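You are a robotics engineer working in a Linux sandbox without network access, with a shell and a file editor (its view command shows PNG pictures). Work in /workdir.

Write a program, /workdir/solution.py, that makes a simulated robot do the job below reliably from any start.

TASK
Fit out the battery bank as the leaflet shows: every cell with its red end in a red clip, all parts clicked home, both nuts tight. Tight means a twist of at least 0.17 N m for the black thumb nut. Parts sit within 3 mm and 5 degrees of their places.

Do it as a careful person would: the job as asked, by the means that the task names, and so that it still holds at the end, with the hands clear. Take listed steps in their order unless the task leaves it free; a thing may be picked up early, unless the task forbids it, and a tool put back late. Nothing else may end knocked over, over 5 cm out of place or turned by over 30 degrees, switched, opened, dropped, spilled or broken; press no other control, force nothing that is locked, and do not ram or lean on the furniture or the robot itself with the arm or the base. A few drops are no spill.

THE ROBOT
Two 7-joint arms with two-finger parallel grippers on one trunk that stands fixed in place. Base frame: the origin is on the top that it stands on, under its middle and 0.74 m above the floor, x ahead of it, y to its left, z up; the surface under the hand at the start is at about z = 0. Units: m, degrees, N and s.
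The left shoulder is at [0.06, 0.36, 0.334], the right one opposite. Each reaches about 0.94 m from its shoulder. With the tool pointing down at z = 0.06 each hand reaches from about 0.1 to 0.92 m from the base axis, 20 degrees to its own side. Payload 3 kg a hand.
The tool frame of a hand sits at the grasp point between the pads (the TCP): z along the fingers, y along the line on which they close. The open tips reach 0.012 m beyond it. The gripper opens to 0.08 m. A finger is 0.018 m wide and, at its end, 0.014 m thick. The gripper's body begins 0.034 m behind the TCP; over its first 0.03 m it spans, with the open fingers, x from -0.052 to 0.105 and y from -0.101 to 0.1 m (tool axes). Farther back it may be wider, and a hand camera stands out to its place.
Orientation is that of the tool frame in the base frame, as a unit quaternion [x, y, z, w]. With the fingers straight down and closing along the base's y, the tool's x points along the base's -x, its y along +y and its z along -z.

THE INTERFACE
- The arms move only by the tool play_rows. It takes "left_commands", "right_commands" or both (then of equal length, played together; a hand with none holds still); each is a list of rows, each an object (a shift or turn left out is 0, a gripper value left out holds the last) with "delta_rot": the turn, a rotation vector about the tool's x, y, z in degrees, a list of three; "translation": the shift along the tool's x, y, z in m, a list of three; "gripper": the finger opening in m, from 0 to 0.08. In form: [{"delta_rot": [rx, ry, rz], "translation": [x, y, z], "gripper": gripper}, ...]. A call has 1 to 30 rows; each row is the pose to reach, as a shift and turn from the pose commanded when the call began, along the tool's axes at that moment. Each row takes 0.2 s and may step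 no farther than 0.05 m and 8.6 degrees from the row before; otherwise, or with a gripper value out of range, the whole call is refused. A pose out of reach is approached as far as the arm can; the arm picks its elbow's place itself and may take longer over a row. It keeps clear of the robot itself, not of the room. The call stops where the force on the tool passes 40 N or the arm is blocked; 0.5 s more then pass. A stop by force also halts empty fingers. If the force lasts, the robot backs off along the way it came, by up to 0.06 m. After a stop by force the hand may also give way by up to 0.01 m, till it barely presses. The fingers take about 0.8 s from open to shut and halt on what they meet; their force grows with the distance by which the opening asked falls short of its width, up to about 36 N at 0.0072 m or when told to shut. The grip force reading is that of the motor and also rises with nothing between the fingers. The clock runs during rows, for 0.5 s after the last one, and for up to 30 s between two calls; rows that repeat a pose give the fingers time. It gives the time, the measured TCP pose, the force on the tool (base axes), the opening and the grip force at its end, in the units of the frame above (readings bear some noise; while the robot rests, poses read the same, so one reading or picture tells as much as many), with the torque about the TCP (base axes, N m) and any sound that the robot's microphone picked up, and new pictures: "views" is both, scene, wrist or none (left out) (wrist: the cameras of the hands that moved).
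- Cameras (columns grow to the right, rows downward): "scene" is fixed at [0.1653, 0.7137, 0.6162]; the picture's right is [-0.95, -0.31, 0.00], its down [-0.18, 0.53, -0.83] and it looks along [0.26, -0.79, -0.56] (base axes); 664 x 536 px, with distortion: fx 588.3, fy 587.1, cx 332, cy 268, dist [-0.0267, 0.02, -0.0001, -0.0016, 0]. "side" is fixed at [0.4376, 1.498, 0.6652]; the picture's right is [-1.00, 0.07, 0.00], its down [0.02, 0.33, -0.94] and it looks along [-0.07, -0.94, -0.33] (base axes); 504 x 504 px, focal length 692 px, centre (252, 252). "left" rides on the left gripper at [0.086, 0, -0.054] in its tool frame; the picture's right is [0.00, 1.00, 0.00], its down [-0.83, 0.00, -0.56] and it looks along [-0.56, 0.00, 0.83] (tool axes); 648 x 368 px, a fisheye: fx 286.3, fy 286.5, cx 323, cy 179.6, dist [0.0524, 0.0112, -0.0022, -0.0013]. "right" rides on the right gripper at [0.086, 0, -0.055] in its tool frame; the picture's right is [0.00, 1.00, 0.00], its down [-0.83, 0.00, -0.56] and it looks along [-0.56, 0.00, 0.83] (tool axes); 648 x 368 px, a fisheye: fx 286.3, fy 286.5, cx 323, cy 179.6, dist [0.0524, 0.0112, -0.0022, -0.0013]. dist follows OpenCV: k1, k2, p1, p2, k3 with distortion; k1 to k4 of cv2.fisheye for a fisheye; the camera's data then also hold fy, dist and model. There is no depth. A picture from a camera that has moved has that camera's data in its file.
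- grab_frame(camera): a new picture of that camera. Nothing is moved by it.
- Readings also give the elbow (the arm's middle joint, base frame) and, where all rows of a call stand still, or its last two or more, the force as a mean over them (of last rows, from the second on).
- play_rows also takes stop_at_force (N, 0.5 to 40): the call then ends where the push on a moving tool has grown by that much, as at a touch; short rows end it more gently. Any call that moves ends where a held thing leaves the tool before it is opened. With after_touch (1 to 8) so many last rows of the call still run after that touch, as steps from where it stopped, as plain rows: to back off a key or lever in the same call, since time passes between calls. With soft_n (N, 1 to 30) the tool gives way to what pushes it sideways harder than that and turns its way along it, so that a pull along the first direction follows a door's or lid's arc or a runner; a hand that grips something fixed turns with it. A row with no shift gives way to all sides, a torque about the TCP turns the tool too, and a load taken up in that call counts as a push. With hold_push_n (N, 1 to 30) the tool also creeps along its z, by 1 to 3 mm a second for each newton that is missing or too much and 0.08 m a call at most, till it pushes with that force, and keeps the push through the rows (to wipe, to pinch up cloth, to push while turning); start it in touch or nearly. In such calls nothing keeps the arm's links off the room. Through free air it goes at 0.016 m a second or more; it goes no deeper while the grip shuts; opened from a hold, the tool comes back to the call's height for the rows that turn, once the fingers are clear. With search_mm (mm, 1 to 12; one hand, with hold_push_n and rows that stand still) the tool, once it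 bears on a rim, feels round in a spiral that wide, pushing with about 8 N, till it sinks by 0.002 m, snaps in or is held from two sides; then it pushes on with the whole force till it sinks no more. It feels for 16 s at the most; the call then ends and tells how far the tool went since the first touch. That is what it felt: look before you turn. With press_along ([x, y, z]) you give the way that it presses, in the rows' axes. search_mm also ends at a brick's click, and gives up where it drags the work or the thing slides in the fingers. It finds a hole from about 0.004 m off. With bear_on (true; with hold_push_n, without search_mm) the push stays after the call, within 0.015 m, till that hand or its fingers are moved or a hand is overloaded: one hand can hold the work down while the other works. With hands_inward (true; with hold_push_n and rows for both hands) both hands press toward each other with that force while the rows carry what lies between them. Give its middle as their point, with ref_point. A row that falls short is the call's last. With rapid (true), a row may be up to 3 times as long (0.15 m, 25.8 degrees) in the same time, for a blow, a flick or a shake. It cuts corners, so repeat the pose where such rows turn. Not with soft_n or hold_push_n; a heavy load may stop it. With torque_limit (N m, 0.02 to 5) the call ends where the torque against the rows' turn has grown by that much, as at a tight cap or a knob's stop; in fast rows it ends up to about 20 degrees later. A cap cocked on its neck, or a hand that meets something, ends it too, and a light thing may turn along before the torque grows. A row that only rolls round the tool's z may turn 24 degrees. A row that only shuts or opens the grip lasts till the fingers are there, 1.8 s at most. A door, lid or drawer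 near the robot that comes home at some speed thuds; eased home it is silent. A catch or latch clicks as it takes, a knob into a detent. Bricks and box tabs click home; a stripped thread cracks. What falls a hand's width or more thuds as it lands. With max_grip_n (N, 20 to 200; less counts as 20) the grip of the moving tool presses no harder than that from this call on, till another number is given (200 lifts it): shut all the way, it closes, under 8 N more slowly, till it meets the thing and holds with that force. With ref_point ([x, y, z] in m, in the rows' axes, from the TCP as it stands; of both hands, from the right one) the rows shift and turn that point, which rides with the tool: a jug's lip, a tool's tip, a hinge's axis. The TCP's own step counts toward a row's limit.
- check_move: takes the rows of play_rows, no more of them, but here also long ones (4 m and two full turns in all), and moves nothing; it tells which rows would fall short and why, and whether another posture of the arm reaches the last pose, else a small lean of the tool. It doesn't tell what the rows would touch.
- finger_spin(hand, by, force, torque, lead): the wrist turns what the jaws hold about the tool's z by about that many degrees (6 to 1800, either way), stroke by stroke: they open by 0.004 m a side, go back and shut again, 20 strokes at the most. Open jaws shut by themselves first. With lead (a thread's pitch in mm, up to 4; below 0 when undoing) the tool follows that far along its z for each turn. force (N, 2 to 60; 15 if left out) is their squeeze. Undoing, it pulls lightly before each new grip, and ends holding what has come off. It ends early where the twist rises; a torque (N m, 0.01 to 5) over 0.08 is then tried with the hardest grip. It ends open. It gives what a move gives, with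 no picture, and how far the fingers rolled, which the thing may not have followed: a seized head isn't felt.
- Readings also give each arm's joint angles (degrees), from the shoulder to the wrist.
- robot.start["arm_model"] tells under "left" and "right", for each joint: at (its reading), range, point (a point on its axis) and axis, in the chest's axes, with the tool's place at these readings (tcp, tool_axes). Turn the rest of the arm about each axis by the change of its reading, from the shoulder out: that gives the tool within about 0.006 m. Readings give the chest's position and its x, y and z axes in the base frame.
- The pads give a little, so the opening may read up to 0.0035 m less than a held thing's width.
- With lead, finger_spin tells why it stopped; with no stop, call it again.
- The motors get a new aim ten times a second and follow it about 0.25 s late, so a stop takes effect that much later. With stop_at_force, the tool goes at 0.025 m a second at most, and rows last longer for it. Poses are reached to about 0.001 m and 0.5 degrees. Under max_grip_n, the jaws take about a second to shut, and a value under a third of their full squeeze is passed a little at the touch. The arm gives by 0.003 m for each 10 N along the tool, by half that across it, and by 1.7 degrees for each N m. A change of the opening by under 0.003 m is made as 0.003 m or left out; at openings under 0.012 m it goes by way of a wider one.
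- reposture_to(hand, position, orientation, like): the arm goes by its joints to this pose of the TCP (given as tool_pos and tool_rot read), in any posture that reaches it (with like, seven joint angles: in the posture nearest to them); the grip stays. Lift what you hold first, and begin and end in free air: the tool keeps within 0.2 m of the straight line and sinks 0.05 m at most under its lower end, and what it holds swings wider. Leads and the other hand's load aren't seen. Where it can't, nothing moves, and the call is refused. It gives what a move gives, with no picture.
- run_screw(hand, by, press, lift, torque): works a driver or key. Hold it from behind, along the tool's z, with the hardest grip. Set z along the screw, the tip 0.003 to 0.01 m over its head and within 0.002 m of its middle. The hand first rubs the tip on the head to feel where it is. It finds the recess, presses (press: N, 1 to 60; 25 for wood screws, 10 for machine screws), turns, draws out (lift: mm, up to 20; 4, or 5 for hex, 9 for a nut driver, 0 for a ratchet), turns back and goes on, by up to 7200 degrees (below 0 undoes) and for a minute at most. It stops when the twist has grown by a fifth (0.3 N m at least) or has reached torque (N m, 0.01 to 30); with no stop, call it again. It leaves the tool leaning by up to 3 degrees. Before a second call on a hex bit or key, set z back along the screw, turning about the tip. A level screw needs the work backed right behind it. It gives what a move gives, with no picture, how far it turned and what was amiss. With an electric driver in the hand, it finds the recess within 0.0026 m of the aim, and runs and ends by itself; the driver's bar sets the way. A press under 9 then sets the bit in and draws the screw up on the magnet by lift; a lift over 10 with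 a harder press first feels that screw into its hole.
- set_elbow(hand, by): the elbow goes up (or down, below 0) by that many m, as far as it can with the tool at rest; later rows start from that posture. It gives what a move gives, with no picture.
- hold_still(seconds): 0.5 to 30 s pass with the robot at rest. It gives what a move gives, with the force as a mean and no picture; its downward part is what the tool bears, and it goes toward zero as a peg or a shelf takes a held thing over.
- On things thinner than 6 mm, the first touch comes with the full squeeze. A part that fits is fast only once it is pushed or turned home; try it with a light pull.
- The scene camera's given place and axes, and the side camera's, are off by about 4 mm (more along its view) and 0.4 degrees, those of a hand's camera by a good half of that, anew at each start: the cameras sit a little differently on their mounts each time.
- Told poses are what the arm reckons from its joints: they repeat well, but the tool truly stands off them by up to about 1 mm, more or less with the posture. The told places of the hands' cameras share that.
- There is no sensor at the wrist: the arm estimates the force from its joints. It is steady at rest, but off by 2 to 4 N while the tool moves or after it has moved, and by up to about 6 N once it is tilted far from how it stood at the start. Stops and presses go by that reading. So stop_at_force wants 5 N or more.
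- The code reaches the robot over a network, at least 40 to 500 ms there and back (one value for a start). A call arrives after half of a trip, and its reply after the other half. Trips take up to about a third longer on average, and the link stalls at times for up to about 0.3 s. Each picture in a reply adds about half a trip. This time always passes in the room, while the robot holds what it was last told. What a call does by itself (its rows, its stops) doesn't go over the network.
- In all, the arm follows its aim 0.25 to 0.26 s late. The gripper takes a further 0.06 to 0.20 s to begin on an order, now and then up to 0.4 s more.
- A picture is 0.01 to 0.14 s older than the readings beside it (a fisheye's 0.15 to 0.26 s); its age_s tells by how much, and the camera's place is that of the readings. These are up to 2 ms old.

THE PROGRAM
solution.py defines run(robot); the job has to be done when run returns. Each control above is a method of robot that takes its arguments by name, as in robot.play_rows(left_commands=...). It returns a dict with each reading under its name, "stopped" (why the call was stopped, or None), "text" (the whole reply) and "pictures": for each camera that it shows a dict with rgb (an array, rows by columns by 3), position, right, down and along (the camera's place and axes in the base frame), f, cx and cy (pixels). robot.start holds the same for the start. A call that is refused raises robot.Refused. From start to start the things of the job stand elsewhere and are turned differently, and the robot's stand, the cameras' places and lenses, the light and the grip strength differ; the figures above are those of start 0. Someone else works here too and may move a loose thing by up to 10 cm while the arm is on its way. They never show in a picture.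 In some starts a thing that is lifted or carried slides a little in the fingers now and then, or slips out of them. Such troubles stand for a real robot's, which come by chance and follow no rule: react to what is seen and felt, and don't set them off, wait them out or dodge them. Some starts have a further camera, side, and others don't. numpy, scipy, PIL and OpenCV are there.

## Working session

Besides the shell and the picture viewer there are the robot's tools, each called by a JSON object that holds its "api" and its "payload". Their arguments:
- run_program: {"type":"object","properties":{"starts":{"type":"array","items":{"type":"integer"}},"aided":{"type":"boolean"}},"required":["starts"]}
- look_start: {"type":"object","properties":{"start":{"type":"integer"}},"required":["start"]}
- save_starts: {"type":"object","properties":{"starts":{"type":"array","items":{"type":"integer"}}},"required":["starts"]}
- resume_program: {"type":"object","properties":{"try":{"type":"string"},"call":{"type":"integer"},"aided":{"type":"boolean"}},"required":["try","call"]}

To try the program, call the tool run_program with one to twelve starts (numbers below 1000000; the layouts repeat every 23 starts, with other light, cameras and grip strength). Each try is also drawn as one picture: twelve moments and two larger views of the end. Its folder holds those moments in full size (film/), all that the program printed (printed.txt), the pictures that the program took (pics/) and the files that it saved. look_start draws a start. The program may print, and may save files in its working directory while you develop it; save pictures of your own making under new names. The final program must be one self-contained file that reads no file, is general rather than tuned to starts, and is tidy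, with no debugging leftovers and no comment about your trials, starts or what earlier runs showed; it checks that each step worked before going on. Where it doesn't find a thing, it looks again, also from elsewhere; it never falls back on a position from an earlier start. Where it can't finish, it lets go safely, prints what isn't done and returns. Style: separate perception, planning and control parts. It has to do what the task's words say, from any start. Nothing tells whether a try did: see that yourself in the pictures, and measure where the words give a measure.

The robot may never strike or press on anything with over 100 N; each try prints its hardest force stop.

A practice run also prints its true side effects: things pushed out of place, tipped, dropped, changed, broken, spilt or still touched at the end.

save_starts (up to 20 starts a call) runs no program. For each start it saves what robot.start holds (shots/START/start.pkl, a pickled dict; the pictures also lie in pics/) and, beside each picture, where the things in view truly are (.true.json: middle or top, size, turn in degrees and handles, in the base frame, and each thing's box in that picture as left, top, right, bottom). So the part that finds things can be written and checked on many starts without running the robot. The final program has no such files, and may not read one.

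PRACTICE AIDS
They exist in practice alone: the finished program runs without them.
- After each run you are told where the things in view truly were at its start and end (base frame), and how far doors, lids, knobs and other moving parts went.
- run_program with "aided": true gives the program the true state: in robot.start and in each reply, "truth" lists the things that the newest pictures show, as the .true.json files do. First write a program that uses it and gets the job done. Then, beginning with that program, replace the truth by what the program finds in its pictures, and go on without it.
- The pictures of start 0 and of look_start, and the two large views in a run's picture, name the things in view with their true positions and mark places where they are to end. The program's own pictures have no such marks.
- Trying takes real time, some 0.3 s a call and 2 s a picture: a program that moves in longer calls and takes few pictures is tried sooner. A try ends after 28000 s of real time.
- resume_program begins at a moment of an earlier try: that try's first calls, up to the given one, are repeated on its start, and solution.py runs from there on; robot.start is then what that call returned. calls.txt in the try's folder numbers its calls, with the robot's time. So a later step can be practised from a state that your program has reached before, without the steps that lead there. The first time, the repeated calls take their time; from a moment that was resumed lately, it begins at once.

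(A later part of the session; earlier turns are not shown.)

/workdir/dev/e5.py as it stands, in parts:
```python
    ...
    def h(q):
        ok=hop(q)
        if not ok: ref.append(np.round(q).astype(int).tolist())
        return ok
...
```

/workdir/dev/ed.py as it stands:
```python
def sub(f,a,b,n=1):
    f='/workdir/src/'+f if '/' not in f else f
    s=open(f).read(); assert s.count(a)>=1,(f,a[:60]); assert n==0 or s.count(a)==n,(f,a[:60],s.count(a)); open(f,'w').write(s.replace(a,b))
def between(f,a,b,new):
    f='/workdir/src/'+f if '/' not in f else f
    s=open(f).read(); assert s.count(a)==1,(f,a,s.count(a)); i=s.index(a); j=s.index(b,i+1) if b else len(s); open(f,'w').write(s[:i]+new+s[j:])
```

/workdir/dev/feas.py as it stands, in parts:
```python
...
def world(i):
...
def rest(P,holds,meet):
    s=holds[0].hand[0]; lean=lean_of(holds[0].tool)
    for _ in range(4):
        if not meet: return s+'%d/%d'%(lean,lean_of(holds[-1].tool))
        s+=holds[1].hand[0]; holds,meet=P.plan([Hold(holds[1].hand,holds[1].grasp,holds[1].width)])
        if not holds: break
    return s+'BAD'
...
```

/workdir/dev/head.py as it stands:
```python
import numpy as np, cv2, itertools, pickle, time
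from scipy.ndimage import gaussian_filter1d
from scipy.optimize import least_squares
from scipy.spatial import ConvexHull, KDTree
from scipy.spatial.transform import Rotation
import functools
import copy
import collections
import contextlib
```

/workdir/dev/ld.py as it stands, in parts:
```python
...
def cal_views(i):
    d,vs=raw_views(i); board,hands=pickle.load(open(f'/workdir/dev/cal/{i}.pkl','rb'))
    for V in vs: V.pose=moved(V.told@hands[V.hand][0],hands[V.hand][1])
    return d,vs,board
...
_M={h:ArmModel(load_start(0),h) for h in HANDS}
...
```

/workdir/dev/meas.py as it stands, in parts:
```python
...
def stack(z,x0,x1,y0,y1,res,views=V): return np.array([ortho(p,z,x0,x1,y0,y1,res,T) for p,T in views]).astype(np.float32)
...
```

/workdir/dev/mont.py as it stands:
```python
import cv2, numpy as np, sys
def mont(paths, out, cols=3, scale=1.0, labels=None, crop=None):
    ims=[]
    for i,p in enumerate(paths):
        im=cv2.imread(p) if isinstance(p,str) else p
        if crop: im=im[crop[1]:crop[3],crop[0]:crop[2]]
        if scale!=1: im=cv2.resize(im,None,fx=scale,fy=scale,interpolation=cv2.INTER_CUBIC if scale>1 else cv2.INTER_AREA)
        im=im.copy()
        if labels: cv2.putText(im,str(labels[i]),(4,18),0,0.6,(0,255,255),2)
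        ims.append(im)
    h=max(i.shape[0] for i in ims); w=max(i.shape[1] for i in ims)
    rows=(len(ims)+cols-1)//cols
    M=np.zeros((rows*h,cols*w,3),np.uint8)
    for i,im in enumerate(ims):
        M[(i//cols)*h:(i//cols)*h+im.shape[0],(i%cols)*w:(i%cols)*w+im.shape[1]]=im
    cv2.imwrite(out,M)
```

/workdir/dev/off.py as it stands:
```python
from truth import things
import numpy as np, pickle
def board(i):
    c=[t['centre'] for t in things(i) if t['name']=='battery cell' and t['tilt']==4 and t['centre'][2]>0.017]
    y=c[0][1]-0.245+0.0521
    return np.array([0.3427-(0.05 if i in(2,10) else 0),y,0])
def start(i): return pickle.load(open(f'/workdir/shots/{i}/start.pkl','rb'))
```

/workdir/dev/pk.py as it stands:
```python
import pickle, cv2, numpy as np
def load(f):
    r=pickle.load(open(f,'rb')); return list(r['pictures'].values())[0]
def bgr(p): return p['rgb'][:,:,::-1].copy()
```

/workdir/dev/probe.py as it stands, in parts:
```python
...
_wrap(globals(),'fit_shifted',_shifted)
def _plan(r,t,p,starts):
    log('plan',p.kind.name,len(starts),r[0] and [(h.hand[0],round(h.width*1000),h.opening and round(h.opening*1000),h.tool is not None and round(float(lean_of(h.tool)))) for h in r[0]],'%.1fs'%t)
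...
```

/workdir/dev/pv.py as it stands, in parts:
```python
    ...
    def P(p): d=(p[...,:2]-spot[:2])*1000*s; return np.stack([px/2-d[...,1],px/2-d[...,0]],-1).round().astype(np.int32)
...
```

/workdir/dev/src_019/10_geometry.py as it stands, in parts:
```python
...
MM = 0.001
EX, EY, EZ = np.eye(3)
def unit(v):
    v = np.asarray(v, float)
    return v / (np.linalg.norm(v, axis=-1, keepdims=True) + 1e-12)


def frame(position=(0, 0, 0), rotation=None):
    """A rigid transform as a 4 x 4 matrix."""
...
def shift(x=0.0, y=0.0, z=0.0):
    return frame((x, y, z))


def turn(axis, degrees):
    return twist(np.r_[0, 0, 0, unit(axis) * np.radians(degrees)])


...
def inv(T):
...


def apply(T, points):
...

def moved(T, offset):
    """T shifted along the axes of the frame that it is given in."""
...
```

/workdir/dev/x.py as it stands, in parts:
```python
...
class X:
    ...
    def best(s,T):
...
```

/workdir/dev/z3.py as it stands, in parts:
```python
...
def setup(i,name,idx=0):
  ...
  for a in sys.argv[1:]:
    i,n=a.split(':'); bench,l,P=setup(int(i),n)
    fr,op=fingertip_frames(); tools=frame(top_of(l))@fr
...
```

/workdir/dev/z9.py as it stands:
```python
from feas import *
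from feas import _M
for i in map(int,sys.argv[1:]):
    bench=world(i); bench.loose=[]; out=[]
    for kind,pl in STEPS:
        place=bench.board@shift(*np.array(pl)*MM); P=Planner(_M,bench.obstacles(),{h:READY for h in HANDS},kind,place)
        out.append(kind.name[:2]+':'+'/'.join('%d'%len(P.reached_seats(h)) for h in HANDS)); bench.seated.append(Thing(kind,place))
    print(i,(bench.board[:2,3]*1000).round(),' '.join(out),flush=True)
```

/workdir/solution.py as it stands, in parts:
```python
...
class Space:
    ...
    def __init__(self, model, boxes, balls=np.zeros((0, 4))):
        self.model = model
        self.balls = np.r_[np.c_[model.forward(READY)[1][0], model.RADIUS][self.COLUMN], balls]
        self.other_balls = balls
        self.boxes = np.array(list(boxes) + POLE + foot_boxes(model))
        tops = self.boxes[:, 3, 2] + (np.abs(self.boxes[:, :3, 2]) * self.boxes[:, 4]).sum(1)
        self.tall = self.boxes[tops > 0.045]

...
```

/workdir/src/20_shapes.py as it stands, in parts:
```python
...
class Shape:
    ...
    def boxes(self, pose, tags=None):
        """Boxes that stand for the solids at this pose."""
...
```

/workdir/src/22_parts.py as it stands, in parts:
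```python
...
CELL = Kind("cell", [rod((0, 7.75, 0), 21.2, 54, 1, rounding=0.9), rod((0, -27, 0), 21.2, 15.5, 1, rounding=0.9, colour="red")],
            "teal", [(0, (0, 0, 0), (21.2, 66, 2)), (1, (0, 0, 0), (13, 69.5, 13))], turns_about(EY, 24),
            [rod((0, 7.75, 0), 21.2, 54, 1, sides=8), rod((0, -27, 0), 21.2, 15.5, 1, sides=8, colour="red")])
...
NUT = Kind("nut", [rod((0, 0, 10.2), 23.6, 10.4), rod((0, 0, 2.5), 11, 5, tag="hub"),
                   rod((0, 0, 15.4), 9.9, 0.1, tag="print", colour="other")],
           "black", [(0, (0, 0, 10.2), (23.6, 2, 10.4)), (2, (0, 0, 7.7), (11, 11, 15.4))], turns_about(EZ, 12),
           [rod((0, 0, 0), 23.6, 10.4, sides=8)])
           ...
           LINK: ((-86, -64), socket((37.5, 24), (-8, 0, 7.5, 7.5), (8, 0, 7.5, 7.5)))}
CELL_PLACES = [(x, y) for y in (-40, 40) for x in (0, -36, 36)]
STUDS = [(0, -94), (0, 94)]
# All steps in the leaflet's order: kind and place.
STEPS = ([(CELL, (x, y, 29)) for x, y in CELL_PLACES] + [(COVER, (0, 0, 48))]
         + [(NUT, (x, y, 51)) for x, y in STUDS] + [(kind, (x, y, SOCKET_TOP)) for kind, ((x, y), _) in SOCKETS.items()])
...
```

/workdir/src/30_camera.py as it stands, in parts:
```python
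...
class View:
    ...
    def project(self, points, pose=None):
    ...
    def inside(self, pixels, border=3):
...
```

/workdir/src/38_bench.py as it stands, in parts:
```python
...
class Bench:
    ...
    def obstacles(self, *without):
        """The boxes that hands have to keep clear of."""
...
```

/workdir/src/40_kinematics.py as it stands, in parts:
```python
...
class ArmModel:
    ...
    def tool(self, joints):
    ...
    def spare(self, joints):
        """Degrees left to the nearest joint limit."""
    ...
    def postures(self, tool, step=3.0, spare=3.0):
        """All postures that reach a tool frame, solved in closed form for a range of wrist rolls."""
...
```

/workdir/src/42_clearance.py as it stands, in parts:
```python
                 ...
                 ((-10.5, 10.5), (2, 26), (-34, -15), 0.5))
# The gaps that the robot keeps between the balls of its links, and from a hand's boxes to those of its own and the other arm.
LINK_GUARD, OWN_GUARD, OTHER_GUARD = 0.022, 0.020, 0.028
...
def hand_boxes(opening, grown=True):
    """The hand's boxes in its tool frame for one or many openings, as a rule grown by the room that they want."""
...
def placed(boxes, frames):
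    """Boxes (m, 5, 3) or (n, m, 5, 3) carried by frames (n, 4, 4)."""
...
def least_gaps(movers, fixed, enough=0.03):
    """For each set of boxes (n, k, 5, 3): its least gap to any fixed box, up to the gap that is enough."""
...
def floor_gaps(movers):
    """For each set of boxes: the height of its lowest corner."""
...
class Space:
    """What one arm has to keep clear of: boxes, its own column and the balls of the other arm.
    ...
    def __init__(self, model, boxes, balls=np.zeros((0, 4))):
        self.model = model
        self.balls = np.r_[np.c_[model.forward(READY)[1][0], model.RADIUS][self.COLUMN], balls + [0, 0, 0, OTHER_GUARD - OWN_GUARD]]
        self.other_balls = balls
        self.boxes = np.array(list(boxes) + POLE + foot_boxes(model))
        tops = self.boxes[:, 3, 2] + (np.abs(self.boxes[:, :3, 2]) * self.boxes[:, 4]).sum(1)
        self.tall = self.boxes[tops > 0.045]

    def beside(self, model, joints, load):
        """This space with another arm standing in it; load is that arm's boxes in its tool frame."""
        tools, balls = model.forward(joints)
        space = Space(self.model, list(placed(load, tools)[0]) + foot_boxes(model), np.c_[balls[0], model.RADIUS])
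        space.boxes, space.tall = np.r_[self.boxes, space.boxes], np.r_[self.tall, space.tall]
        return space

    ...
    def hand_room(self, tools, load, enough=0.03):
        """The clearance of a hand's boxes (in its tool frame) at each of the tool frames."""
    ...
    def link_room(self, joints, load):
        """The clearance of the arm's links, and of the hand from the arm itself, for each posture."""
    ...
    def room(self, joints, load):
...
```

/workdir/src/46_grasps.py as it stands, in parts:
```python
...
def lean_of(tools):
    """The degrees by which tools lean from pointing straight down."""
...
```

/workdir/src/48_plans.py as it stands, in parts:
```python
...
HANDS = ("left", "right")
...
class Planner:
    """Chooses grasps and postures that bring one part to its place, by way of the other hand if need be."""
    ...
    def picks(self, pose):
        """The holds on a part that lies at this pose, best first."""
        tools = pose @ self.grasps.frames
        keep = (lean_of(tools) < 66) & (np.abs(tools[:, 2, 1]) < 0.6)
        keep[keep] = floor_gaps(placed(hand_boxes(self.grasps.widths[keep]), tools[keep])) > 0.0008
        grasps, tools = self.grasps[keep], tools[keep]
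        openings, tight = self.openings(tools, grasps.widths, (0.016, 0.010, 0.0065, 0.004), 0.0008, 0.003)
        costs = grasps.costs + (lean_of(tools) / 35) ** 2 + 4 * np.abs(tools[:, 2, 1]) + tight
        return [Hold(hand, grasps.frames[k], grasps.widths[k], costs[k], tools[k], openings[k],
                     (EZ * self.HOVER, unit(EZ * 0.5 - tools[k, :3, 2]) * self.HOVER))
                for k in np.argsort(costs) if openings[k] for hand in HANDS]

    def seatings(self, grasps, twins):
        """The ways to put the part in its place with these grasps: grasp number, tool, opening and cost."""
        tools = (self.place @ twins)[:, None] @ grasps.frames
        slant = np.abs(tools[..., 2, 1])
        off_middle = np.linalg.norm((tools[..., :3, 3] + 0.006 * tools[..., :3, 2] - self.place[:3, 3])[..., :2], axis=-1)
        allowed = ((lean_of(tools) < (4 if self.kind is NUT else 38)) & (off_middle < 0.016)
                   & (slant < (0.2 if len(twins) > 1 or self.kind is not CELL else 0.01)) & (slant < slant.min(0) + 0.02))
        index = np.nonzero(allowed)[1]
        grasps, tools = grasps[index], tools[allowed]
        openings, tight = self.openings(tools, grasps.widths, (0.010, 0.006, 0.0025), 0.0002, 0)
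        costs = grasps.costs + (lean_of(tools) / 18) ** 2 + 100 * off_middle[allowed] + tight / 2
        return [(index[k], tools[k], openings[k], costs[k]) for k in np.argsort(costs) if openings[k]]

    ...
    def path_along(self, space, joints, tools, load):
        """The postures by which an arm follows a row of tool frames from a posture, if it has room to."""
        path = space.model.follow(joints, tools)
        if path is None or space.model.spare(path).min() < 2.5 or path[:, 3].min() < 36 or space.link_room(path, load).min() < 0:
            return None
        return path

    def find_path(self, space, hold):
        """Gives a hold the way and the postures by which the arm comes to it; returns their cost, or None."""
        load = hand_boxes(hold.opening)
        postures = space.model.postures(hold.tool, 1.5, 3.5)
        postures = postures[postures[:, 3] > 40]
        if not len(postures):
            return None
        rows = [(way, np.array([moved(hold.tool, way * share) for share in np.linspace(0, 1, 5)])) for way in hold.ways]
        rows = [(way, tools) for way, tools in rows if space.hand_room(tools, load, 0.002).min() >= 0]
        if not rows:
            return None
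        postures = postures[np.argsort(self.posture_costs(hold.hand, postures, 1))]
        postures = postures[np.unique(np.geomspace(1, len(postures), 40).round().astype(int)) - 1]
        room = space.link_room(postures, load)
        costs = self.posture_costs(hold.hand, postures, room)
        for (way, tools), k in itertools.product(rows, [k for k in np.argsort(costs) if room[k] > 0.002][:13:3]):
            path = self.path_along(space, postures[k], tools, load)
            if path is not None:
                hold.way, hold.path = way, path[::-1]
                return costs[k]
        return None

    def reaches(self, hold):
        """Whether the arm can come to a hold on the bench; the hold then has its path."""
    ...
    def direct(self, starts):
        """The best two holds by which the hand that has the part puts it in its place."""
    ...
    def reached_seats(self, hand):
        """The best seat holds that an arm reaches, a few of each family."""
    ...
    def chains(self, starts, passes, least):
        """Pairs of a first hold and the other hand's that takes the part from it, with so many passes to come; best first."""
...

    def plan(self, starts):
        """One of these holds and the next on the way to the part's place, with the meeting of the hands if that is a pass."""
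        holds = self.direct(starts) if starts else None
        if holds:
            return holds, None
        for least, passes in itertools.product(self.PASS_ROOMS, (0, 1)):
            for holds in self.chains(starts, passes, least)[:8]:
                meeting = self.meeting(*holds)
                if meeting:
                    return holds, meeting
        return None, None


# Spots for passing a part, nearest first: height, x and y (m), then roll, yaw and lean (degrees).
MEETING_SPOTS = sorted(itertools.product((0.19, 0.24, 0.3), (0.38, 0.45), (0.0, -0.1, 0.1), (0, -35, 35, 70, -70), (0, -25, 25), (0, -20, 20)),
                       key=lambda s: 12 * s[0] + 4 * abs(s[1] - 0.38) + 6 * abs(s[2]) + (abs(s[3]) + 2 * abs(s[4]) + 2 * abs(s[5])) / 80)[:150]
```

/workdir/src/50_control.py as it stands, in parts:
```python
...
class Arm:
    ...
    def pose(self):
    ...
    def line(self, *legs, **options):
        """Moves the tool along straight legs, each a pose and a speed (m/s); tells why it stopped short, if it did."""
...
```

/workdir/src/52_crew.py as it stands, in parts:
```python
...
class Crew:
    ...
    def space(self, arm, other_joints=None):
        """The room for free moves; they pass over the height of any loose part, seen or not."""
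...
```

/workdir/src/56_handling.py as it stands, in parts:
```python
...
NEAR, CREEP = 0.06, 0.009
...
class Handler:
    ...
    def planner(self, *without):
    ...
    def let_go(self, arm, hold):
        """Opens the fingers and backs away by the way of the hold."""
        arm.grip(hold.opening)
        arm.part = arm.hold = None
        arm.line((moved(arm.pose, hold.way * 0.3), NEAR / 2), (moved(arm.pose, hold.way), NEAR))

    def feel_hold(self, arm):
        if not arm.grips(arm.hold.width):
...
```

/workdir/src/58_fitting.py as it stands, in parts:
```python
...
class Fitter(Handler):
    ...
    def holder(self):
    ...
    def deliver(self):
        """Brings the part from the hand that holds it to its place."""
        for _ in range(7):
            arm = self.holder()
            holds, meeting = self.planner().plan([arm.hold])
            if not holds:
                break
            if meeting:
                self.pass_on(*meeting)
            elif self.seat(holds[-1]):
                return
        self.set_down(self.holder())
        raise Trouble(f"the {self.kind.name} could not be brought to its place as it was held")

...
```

```bash
cd /workdir/dev && export OMP_NUM_THREADS=1 OPENBLAS_NUM_THREADS=1 && cat > z10.py <<'EOF'
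from feas import *
from feas import _M
bench=world(10); bench.loose=[]; p=apply(bench.board,(0,-0.094,0)); m=_M['right']; sp=Space(m,bench.obstacles()); out=unit((p-m.shoulder)*[1,1,0])
print(np.linalg.norm((p-m.shoulder)[:2]))
for lean in (0,2,4,6):
  for z in (0.066,0.085,0.11):
    Q=np.concatenate([m.postures(frame(p+EZ*z)@turn(np.cross(EZ,out),lean)@turn(EZ,y)@turn(EY,180),0.5,0) for y in range(0,360,60)])
    Q=Q[m.spare(np.c_[Q[:,:6],0*Q[:,6]])>0] if len(Q) else Q
    if len(Q):
        s=m.spare(np.c_[Q[:,:6],0*Q[:,6]]); r=sp.link_room(Q,hand_boxes(0.034)); k=np.argmax(s-1000*(r<0)); k2=np.argmax(s-abs(Q[:,2])/30)
        print(lean,z,len(Q),'spare %.1f room %.0f'%(s[k],r[k]*1000),Q[k].round(),'| %.1f %.0f'%(s[k2],r[k2]*1000),Q[k2].round())
    else: print(lean,z,'none')
print(load_start(10)['arm_model']['right']['range'])
EOF
python z10.py
```

```text
0.2672929535925663
0 0.066 1156 spare 4.3 room 76 [ 79.  41. -80. 170.  87.  40.  95.] | 4.3 76 [ 82.  54. -80. 170.  93.  53.  95.]
0 0.085 738 spare 2.9 room 95 [ 87.  59. -85. 171.  89.  59.  98.] | 2.9 -241 [-147.   67.   84.  171.  -92.   66.  -97.]
0 0.11 398 spare 1.8 room 60 [ 91.  72. -90. 172.  88.  72. 100.] | 1.8 44 [ 92.  85. -87. 172.  92.  84. 100.]
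2 0.066 1250 spare 5.0 room 76 [ 79.  45. -81. 169.  86.  45.  96.] | 5.1 -190 [-141.   57.   80.  169.  -91.   57.  -96.]
2 0.085 878 spare 3.8 room 95 [ 86.  55. -86. 170.  85.  56.  98.] | 3.9 -218 [-147.   73.   83.  170.  -92.   74.  -98.]
2 0.11 594 spare 3.0 room 63 [ 90.  74. -90. 171.  86.  76. 100.] | 3.0 41 [ 91.  94. -85. 171.  94.  95. 100.]
4 0.066 1440 spare 6.0 room 76 [ 81.  58. -80. 168.  88.  59.  97.] | 6.0 76 [ 83.  67. -79. 168.  92.  68.  97.]
4 0.085 1080 spare 5.0 room 92 [ 85.  65. -85. 169.  87.  67.  98.] | 5.0 61 [ 87.  83. -82. 169.  93.  84.  98.]
4 0.11 892 spare 4.4 room 57 [ 88.  83. -88. 170.  88.  85.  99.] | 4.4 57 [ 88.  83. -88. 170.  88.  85.  99.]
6 0.066 1748 spare 7.0 room 76 [ 81.  65. -80. 167.  88.  67.  98.] | 7.0 76 [ 82.  73. -79. 167.  92.  75.  98.]
6 0.085 1384 spare 6.2 room 85 [ 84.  72. -84. 168.  87.  75.  98.] | 6.2 60 [ 86.  88. -82. 168.  93.  90.  98.]
6 0.11 1156 spare 5.7 room 57 [ 87.  90. -87. 168.  88.  93.  98.] | 5.7 57 [ 87.  90. -87. 168.  88.  93.  98.]
[[-164.0, 164.0], [-99.0, 99.0], [-164.0, 164.0], [6.0, 174.0], [-164.0, 164.0], [-33.0, 179.0], [-209.0, 119.0]]
```

```bash
cd /workdir/dev && export OMP_NUM_THREADS=1 OPENBLAS_NUM_THREADS=1 && cat > /tmp/e6.py <<'EOF'
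import sys; sys.path.insert(0,'/workdir/dev')
from ed import *
F='48_plans.py'
between(F,"        allowed = ((lean_of(tools) < (4","        index = np.nonzero","""        allowed = (lean_of(tools) < (4 if self.kind is NUT else 50)) & (off_middle < 0.016) & (slant < (0.55 if self.kind is CELL else 0.2))
""")
sub(F,"100 * off_middle[allowed] + tight / 2","100 * off_middle[allowed] + 3 * slant[allowed] + tight / 2")
sub(F,"""                     (EZ * self.HOVER, unit(EZ * 0.5 - tools[k, :3, 2]) * self.HOVER))
""","""                     [unit(EZ * up - tools[k, :3, 2]) * self.HOVER for up in ((100, 0.5) if abs(tools[k, 2, 1]) < 0.1 else (0,))])
""")
sub(F,"space.model.postures(hold.tool, 1.5, 3.5)","space.model.postures(hold.tool, 1.5, 2.5)")
sub(F,"space.model.spare(path).min() < 2.5","space.model.spare(path).min() < 1.2")
sub(F,"""        for (way, tools), k in itertools.product(rows, [k for k in np.argsort(costs) if room[k] > 0.002][:13:3]):
""","""        usable = [k for k in np.argsort(costs) if room[k] > 0.002]
        for (way, tools), k in itertools.product(rows, usable[:9:3] + usable[9::6]):
""")
sub(F,"""                meeting = self.meeting(*holds)
                if meeting:
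                    return holds, meeting
""","""                meeting = self.meeting(*holds)
                if meeting and not (passes and self.passes([holds[1]], 0)[0] is None):
                    return holds, meeting
""")
between(F,"        holds = self.direct(starts) if starts else None","\n\n# Spots for passing","""        holds = self.direct(starts) if starts else None
        return (holds, None) if holds else self.passing(starts)

    def passing(self, starts, later=(0, 1)):
        \"\"\"The first pass from hand to hand of a way to the part's place that has one of these numbers of later passes.\"\"\"
        for passes, least in itertools.product(later, self.PASS_ROOMS):
            for holds in self.chains(starts, passes, least)[:8]:
                meeting = self.meeting(*holds)
                if meeting and (not passes or self.passing(holds[1:], (0,))[0]):
                    return holds, meeting
        return None, None
""")
sub('22_parts.py','for x in (0, -36, 36)]\nSTUDS','for x in (-36, 0, 36)]\nSTUDS')
sub('56_handling.py','''        arm.line((moved(arm.pose, hold.way * 0.3), NEAR / 2), (moved(arm.pose, hold.way), NEAR))

    def feel_hold''','''        first = hold.way * 0.3 if abs(arm.pose[2, 1]) < 0.1 else -arm.pose[:3, 2] * 0.014
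        arm.line((moved(arm.pose, first), NEAR / 2), (moved(arm.pose, hold.way), NEAR))

    def feel_hold''')
EOF
python /tmp/e6.py; (timeout 570 python z9.py 10 3 > /tmp/a.txt 2>&1 & timeout 570 python z9.py 2 14 > /tmp/b.txt 2>&1; wait); cat /tmp/a.txt /tmp/b.txt
```

```text
10 [ 292. -399.] ce:8/38 ce:12/16 ce:10/40 ce:12/1 ce:28/10 ce:34/39 co:48/48 nu:0/47 nu:48/0 bl:0/48 pu:0/48 vo:0/48 ch:0/48 ye:6/0 gr:6/0 or:6/0 bl:0/0 is:0/14
3 [ 343. -348.] ce:48/48 ce:12/35 ce:12/46 ce:48/48 ce:40/36 ce:46/46 co:48/48 nu:0/48 nu:48/48 bl:0/48 pu:0/48 vo:0/48 ch:0/48 ye:48/6 gr:41/5 or:23/3 bl:19/3 is:0/9
2 [ 293. -297.] ce:20/0 ce:40/10 ce:34/41 ce:48/48 ce:40/16 ce:46/34 co:48/48 nu:48/0 nu:48/48 bl:18/48 pu:0/48 vo:2/48 ch:0/20 ye:48/4 gr:39/5 or:16/0 bl:6/0 is:5/0
14 [ 343. -447.] ce:2/48 ce:0/40 ce:0/46 ce:48/48 ce:6/34 ce:12/46 co:18/48 nu:0/48 nu:48/48 bl:0/48 pu:0/48 vo:0/48 ch:0/48 ye:12/0 gr:2/3 or:0/3 bl:4/17 is:0/46
```

```bash
cd /workdir/dev && export OMP_NUM_THREADS=1 OPENBLAS_NUM_THREADS=1 && cat > /tmp/e7.py <<'EOF'
import sys; sys.path.insert(0,'/workdir/dev')
from ed import *
F='42_clearance.py'
sub(F,'model.RADIUS][self.COLUMN], balls + [0, 0, 0, OTHER_GUARD - OWN_GUARD]]','model.RADIUS][self.COLUMN], balls]')
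sub(F,'''        space.boxes, space.tall =''','''        space.balls[-len(model.RADIUS):, 3] += (OTHER_GUARD - OWN_GUARD) * ~self.COLUMN
        space.boxes, space.tall =''')
sub(F,'''# The gaps that the robot keeps between the balls of its links, and from a hand's boxes to those of its own and the other arm.''','''# The gaps that the robot keeps: between links, from a hand to its own arm or a column, and from a hand to the other arm.''')
F='48_plans.py'
between(F,"    def plan(self, starts):","\n\n# Spots for passing","""    def plan(self, starts, passed=False):
        \"\"\"One of these holds and the next on the way to the part's place, with the meeting of the hands if that is a pass.

        Two roomy passes are better than a tight one, unless the part has been passed already.
        \"\"\"
        holds = self.direct(starts) if starts else None
        ways = [(passes, least) for least in self.PASS_ROOMS for passes in (0, 1)]
        return (holds, None) if holds else self.passing(starts, sorted(ways, key=lambda way: passed * way[0]))

    def passing(self, starts, ways):
        \"\"\"The first pass from hand to hand, by the first way that works: a number of later passes and a least clearance.\"\"\"
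        for passes, least in ways:
            for holds in self.chains(starts, passes, least)[:8]:
                meeting = self.meeting(*holds)
                if meeting and (not passes or self.passing(holds[1:], [(0, least)])[0]):
                    return holds, meeting
        return None, None
""")
sub('58_fitting.py','''        for _ in range(7):
            arm = self.holder()
            holds, meeting = self.planner().plan([arm.hold])''','''        first = self.holder().hold
        for _ in range(7):
            holds, meeting = self.planner().plan([self.holder().hold], self.holder().hold is not first)''')
sub('/workdir/dev/feas.py','holds[1].width)])','holds[1].width)],True)')
sub('/workdir/dev/probe.py','def _plan(r,t,p,starts):','def _plan(r,t,p,starts,*a):')
EOF
python /tmp/e7.py; (timeout 570 python feas.py 10 14 17 9 > /tmp/a.txt 2>&1 & timeout 570 python feas.py 2 7 8 4 > /tmp/b.txt 2>&1; wait); cat /tmp/a.txt /tmp/b.txt
```

```text
10 nun:<506 r0:100 XXX(p78 @[ 189 -355])>[43] blr:rlr0/0 pur:rlr45/0 chm:rlr15/15 yef:<398 XXX(p94 @[-174 -355])> grf:<204 r6:140 rl14/15>[16] blf:<312 r0:20 XXX(p94 @[-163 -280])> isl:rlr22/30
14 cec:<488 XXX(p4 @[192 200])>[6] blr:rlr14/0 pur:rlr0/0 orf:<507 r0:68 rl29/15> blf:rlr0/14 isl:rlr7/14[6]
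17 cec:r15/14[9] cec:r15/14[7] cec:r0/0[8] nun:rlr15/0 blr:rlr0/0 pur:<154 r36:204 rlr0/0>[25] vom:rlr14/0 yef:<524 XXX(p0 @[ 147 -213])> blf:rlr0/15 isl:rlr7/15
9 nun:rlr15/0 blr:rlr0/0 pur:rlr0/0 yef:<486 r0:68 rl0/30>[9] orf:<133 r36o:212 rl29/15>[14] blf:rlr0/14 isl:rlr7/14
2 nun:<531 XXX(p316 @[ 211 -356])>[15] pur:rlr0/0 yef:<305 r0:212 rlr0/30>[7] grf:<348 r0:92 rlr30/29>[8] orf:<160 r4:76 rl15/0>[19]
7 cec:rl15/0[11] cec:r15/14[8] cec:r0/0[10] cec:l0/0[9] cec:r0/0[10] cec:<369 XXX(p234 @[-176  242])>[9] nun:rlr15/0 blr:rlr30/0[7] pur:<136 r39:211 rl15/29>[10] vom:rlr14/0 grf:rlr29/15
8 nun:<599 r36:92 r0/0>[8] blr:<169 r6:212 rlr0/0>[31] pur:rlr0/0 vom:rlr30/0 grf:rlr0/30[5]
4 cec:l0/0[11] cec:r15/15[10] cec:r0/0[11] cec:rl0/0[12] cec:r0/0[11] cec:<372 l27o:44 XXX(p1464 @[-191  263])>[32] chm:r30/29[5] yef:<131 XXX(p2 @[-150 -112])>[22] blf:<511 r4:68 rl14/0>[11]
```

```bash
cd /workdir/dev && export OMP_NUM_THREADS=1 OPENBLAS_NUM_THREADS=1 && sed -i "s/i,n=a.split(':'); bench,l,P=setup(int(i),n)/i,n,*k=a.split(':'); bench,l,P=setup(int(i),n,int(k[0]) if k else 0)/" pv.py && python pv.py 14:cell 17:yellow 7:cell:5 4:cell:5 2:nut 10:nut; cat > z7.py <<'EOF'
from z3 import *
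from z3 import _M
for a in sys.argv[1:]:
    i,n,*k=a.split(':'); bench,l,P=setup(int(i),n,int(k[0]) if k else 0)
    if len(k)>1: P=Planner(_M,P.boxes,P.joints,P.kind,bench.board@shift(*np.array(STEPS[int(k[1])][1])*MM))
    pk=P.picks(l.pose); ok=[h for h in pk if P.reaches(h)]
    print(a,(apply(inv(bench.board),l.spot)*1000).round(),'picks',len(pk),'reach',[sum(h.hand==x for h in ok) for x in HANDS],'seats',[len(P.reached_seats(x)) for x in HANDS],end=' chains ')
    for least,m in itertools.product(P.PASS_ROOMS,(0,1)):
        c=P.chains(pk,m,least); print(len(c),[int(bool(P.meeting(h[0],h[1]))) for h in c[:3]],end='; ')
    print('\n   picks',{(tuple(h.grasp[:3,2].round(1).tolist()),round(h.width*1000)) for h in ok[:30]},'\n   seats',{(h.hand[0],tuple(h.grasp[:3,2].round(1).tolist()),round(h.width*1000)) for x in HANDS for h in P.reached_seats(x)})
EOF
python z7.py 2:nut 10:nut:0:8 10:yellow | cut -c1-400
```

```text
2:nut [ 211. -356.   10.] picks 316 reach [0, 157] seats [48, 0] chains 0 []; 0 []; 0 []; 0 []; 
   picks {((0.2, 0.1, -1.0), 24), ((0.2, -0.1, -1.0), 24), ((0.1, 0.2, -1.0), 24), ((0.3, -0.0, -1.0), 24), ((-0.2, 0.1, -1.0), 24), ((-0.2, -0.1, -1.0), 24), ((-0.3, 0.0, -1.0), 24), ((0.0, -0.0, -1.0), 24)} 
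   seats {('l', (0.0, -0.0, -1.0), 24)}
10:nut:0:8 [ 201. -183.   10.] picks 40 reach [0, 20] seats [48, 0] chains 0 []; 0 []; 0 []; 0 []; 
   picks {((0.2, 0.1, -1.0), 24), ((0.2, -0.1, -1.0), 24), ((0.3, -0.0, -1.0), 24), ((0.4, -0.3, -0.9), 24), ((0.0, -0.0, -1.0), 24)} 
   seats {('l', (0.0, -0.0, -1.0), 24)}
10:yellow [-174. -355.    5.] picks 94 reach [0, 47] seats [6, 0] chains 0 []; 0 []; 0 []; 0 []; 
   picks {((0.0, 1.0, 0.0), 29), ((0.0, 1.0, -0.3), 29), ((0.0, 1.0, 0.0), 32), ((0.0, 1.0, 0.3), 29)} 
   seats {('l', (-0.3, 0.0, -1.0), 9)}Traceback (most recent call last):
  File "/workdir/dev/pv.py", line 23, in <module>
    i,n=a.split(':'); b=world(int(i)); L=[l for l in b.loose if l.kind.name.startswith(n)]
    ^^^
ValueError: too many values to unpack (expected 2)
```

View /workdir/view/a.png

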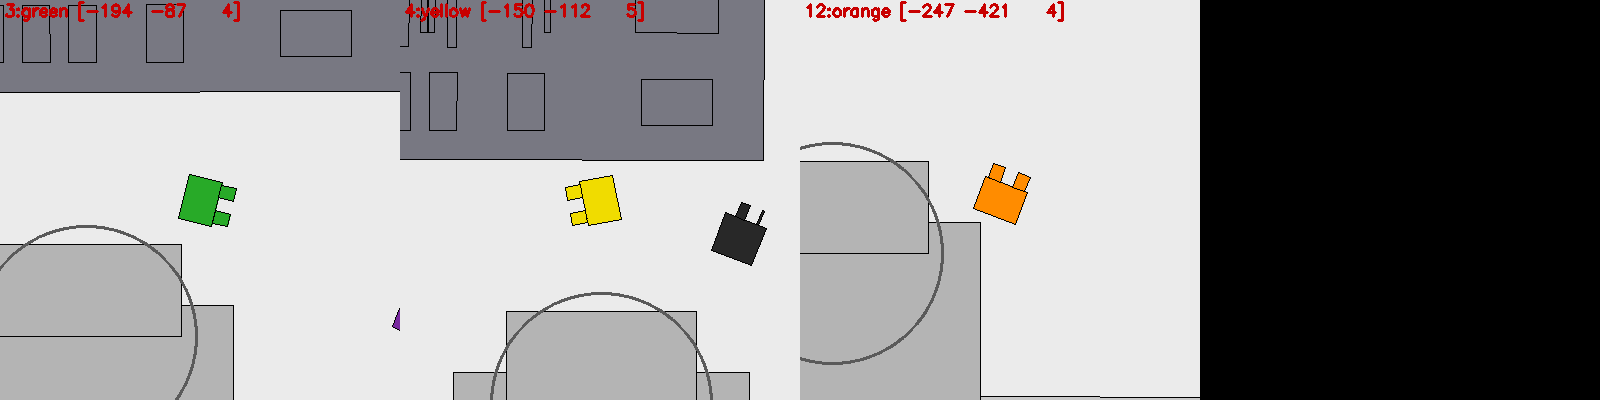

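```bash
cd /workdir/dev && export OMP_NUM_THREADS=1 OPENBLAS_NUM_THREADS=1 && grep -n "def rests" -B1 -A16 ../src/20_shapes.py; sed -n 22,27p pv.py; sed -i "s/i,n=a.split(':'); b=world(int(i)); L=\[l for l in b.loose if l.kind.name.startswith(n)\]/i,n,*k=a.split(':'); b=world(int(i)); L=[sorted([l for l in b.loose if l.kind.name.startswith(n)],key=lambda l:-l.spot[0])[int(k[0]) if k else 0]]/" pv.py; python pv.py 14:cell 17:yellow 7:cell:5 4:cell:5
```

```text
115-    @functools.cached_property
116:    def rests(self):
117-        """The directions in which the shape can lie still on level ground."""
118-        ball = unit([step for step in itertools.product((-1, 0, 1), repeat=3) if any(step)])
119-        faces = ConvexHull((self.corners[:, None] + self.padding[:, None, None] * ball).reshape(-1, 3)).equations
120-        centre = np.average([s.middle for s in self.solids], 0, [s.size.prod() for s in self.solids])
121-        feet = centre - (faces @ np.r_[centre, 1])[:, None] * faces[:, :3]
122-        return faces[(feet @ faces[:, :3].T + faces[:, 3]).max(1) < 1e-7, :3]
123-
124-    def lowest(self, pose):
125-        """The height of the lowest point at this pose."""
126-        return (apply(pose, self.corners)[:, 2] - self.padding).min()
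127-
128-    def boxes(self, pose, tags=None):
129-        """Boxes that stand for the solids at this pose."""
130-        return [box(pose, s.low + s.slack, s.high - s.slack) for s in self.solids
131-                if (s.tag in tags if tags else s.tag != "print")]
132-
    for a in sys.argv[1:]:
        i,n=a.split(':'); b=world(int(i)); L=[l for l in b.loose if l.kind.name.startswith(n)]
        if n in('cell','nut'): L=sorted(L,key=lambda l:-apply(inv(b.board),l.spot)[0])
        ims.append(draw(b,L[0].spot,label=a+' %s'%(apply(inv(b.board),L[0].spot)*1000).round().astype(int)))
    while len(ims)%4: ims.append(0*ims[0])
    cv2.imwrite('/workdir/view/a.png',np.vstack([np.hstack(ims[k:k+4]) for k in range(0,len(ims),4)]))
```

View /workdir/view/a.png

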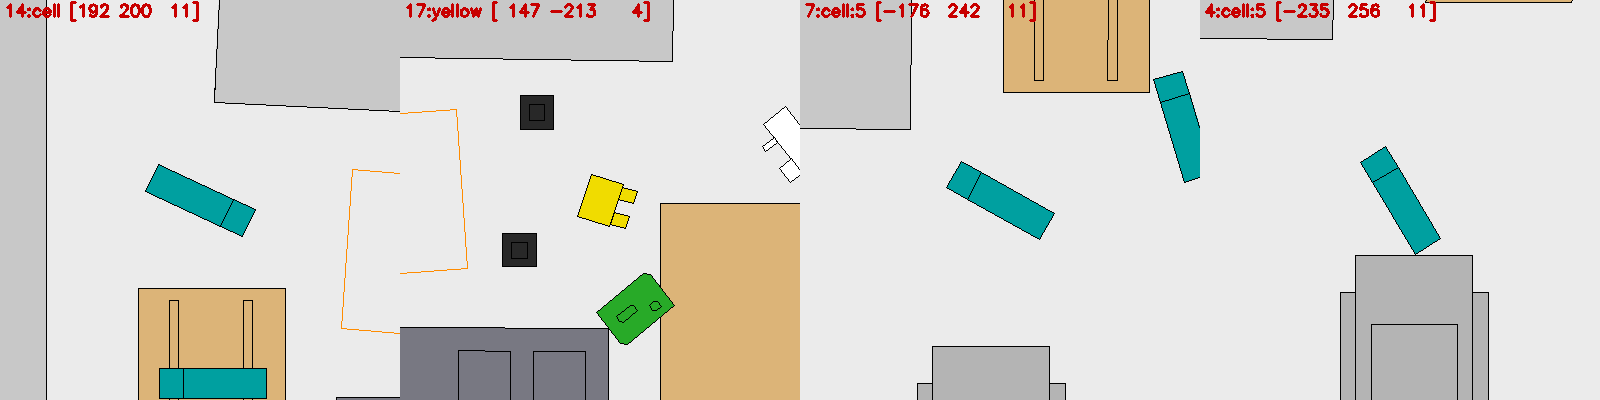

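```bash
cd /workdir/dev && export OMP_NUM_THREADS=1 OPENBLAS_NUM_THREADS=1 && grep -A1 "inspect cell \[19" ../runs/019_start14/log.txt | cut -c1-150 | head -6; cat > z11.py <<'EOF'
from z3 import *
from z3 import _M
for a in sys.argv[1:]:
    i,n,*k=a.split(':'); bench,l,P=setup(int(i),n,int(k[0]) if k else 0); G=P.grasps; tools=l.pose@G.frames
    keep=(lean_of(tools)<66)&(abs(tools[:,2,1])<0.6); keep[keep]=floor_gaps(placed(hand_boxes(G.widths[keep]),tools[keep]))>0.0008
    G,tools=G[keep],tools[keep]; mv=placed(hand_boxes(np.minimum(G.widths+0.004,0.08)),tools)
    gaps=np.array([least_gaps(mv,b[None],0.01) for b in P.boxes]).T; best=np.argsort(-gaps.min(1)); print(a,len(tools))
    for k in best[:3]:
        j=gaps[k].argmin(); print('   gap %.1f w %.0f lean %.0f slant %.2f box'%(gaps[k,j]*1000,G.widths[k]*1000,lean_of(tools[k]),tools[k,2,1]),(apply(inv(bench.board),P.boxes[j,3])*1000).round(),(P.boxes[j,4]*2000).round())
    pk=P.picks(l.pose); why=collections.Counter()
    for h in pk[:600]:
        sp=P.spaces[h.hand]; q=sp.model.postures(h.tool,2,2.5); q=q[q[:,3]>40]; ld=hand_boxes(h.opening)
        why[h.hand[0],'ik' if not len(q) else 'hand' if sp.hand_room(h.tool[None],ld)[0]<0 else 'link' if sp.link_room(q,ld).max()<0.002 else 'way' if not P.find_path(sp,h) else 'ok']+=1
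    print('  ',dict(why))
EOF
python z11.py 14:cell 17:yellow 7:cell:5 4:cell:5
```

```text
inspect cell [195.7 208.7  11. ] -> cell [191.9 201.2  11.9] cr 1.18 lead 1207 err [-0.6  1.7  0.8] tilt 135/0 1.2s view 279
plan cell 8 [('l', 21, 37, 15), ('r', 21, 24, 0)] 0.6s
14:cell 790
   gap 0.7 w 70 lean 15 slant 0.00 box [140. 900.  55.] [ 540. 1200.  110.]
   gap 0.7 w 70 lean 15 slant 0.00 box [140. 900.  55.] [ 540. 1200.  110.]
   gap 0.5 w 70 lean 15 slant 0.00 box [140. 900.  55.] [ 540. 1200.  110.]
   {}
17:yellow 50
   gap -1.4 w 32 lean 0 slant -0.00 box [  32. -187.   40.] [28. 28. 26.]
   gap -4.2 w 29 lean 15 slant 0.00 box [301. -43. 145.] [ 17. 435. 312.]
   gap -4.2 w 29 lean 15 slant -0.00 box [301. -43. 145.] [ 17. 435. 312.]
   {}
7:cell:5 790
   gap 10.0 w 21 lean 0 slant 0.00 box [-30. -53.   7.] [188. 330.  15.]
   gap 10.0 w 21 lean 0 slant 0.00 box [-30. -53.   7.] [188. 330.  15.]
   gap 10.0 w 21 lean 0 slant 0.00 box [-30. -53.   7.] [188. 330.  15.]
   {('l', 'hand'): 117, ('r', 'hand'): 117}
4:cell:5 790
   gap 10.0 w 21 lean 30 slant 0.00 box [-30. -54.   8.] [188. 330.  15.]
   gap 10.0 w 21 lean 15 slant -0.26 box [-30. -54.   8.] [188. 330.  15.]
   gap 10.0 w 21 lean 15 slant -0.26 box [-30. -54.   8.] [188. 330.  15.]
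   {('l', 'hand'): 300, ('r', 'hand'): 300}
```

```bash
cd /workdir/dev && export OMP_NUM_THREADS=1 OPENBLAS_NUM_THREADS=1 && cat > z12.py <<'EOF'
from ld import *
ims=[]
for i in map(int,sys.argv[1:]):
    d,vs,B=cal_views(i); xs,ys=np.arange(420,-260,-1.7)*MM,np.arange(560,200,-1.7)*MM
    g=apply(B,np.stack(np.broadcast_arrays(xs[None,:],ys[:,None],0.0),-1)); c=apply(B,(0.08,0.36,0))
    def score(V): return V.inside(V.project(g[::10,::10])).mean()*unit(V.eye-c)[2]**2
    V=max(vs,key=score); im=cv2.remap(d['views'][vs.index(V)]['picture']['rgb'][...,::-1].copy(),V.project(g).astype(np.float32),None,cv2.INTER_LINEAR)
    for y in (300,400): cv2.line(im,(0,int((560-y)/1.7)),(400,int((560-y)/1.7)),(0,255,0),1)
    for x in (-100,0,100,200,300): cv2.line(im,(int((420-x)/1.7),0),(int((420-x)/1.7),8),(0,255,0),1)
    cv2.putText(im,'%d eye %s'%(i,(apply(inv(B),V.eye)*1000).round().astype(int)),(3,205),0,0.45,(0,0,255),1); ims.append(im)
cv2.imwrite('/workdir/view/a.png',np.vstack([np.hstack(ims[k:k+3]) for k in range(0,len(ims),3)]))
EOF
python z12.py 0 4 7 14 2 10 9 17 20
```

```text
(no output)
```

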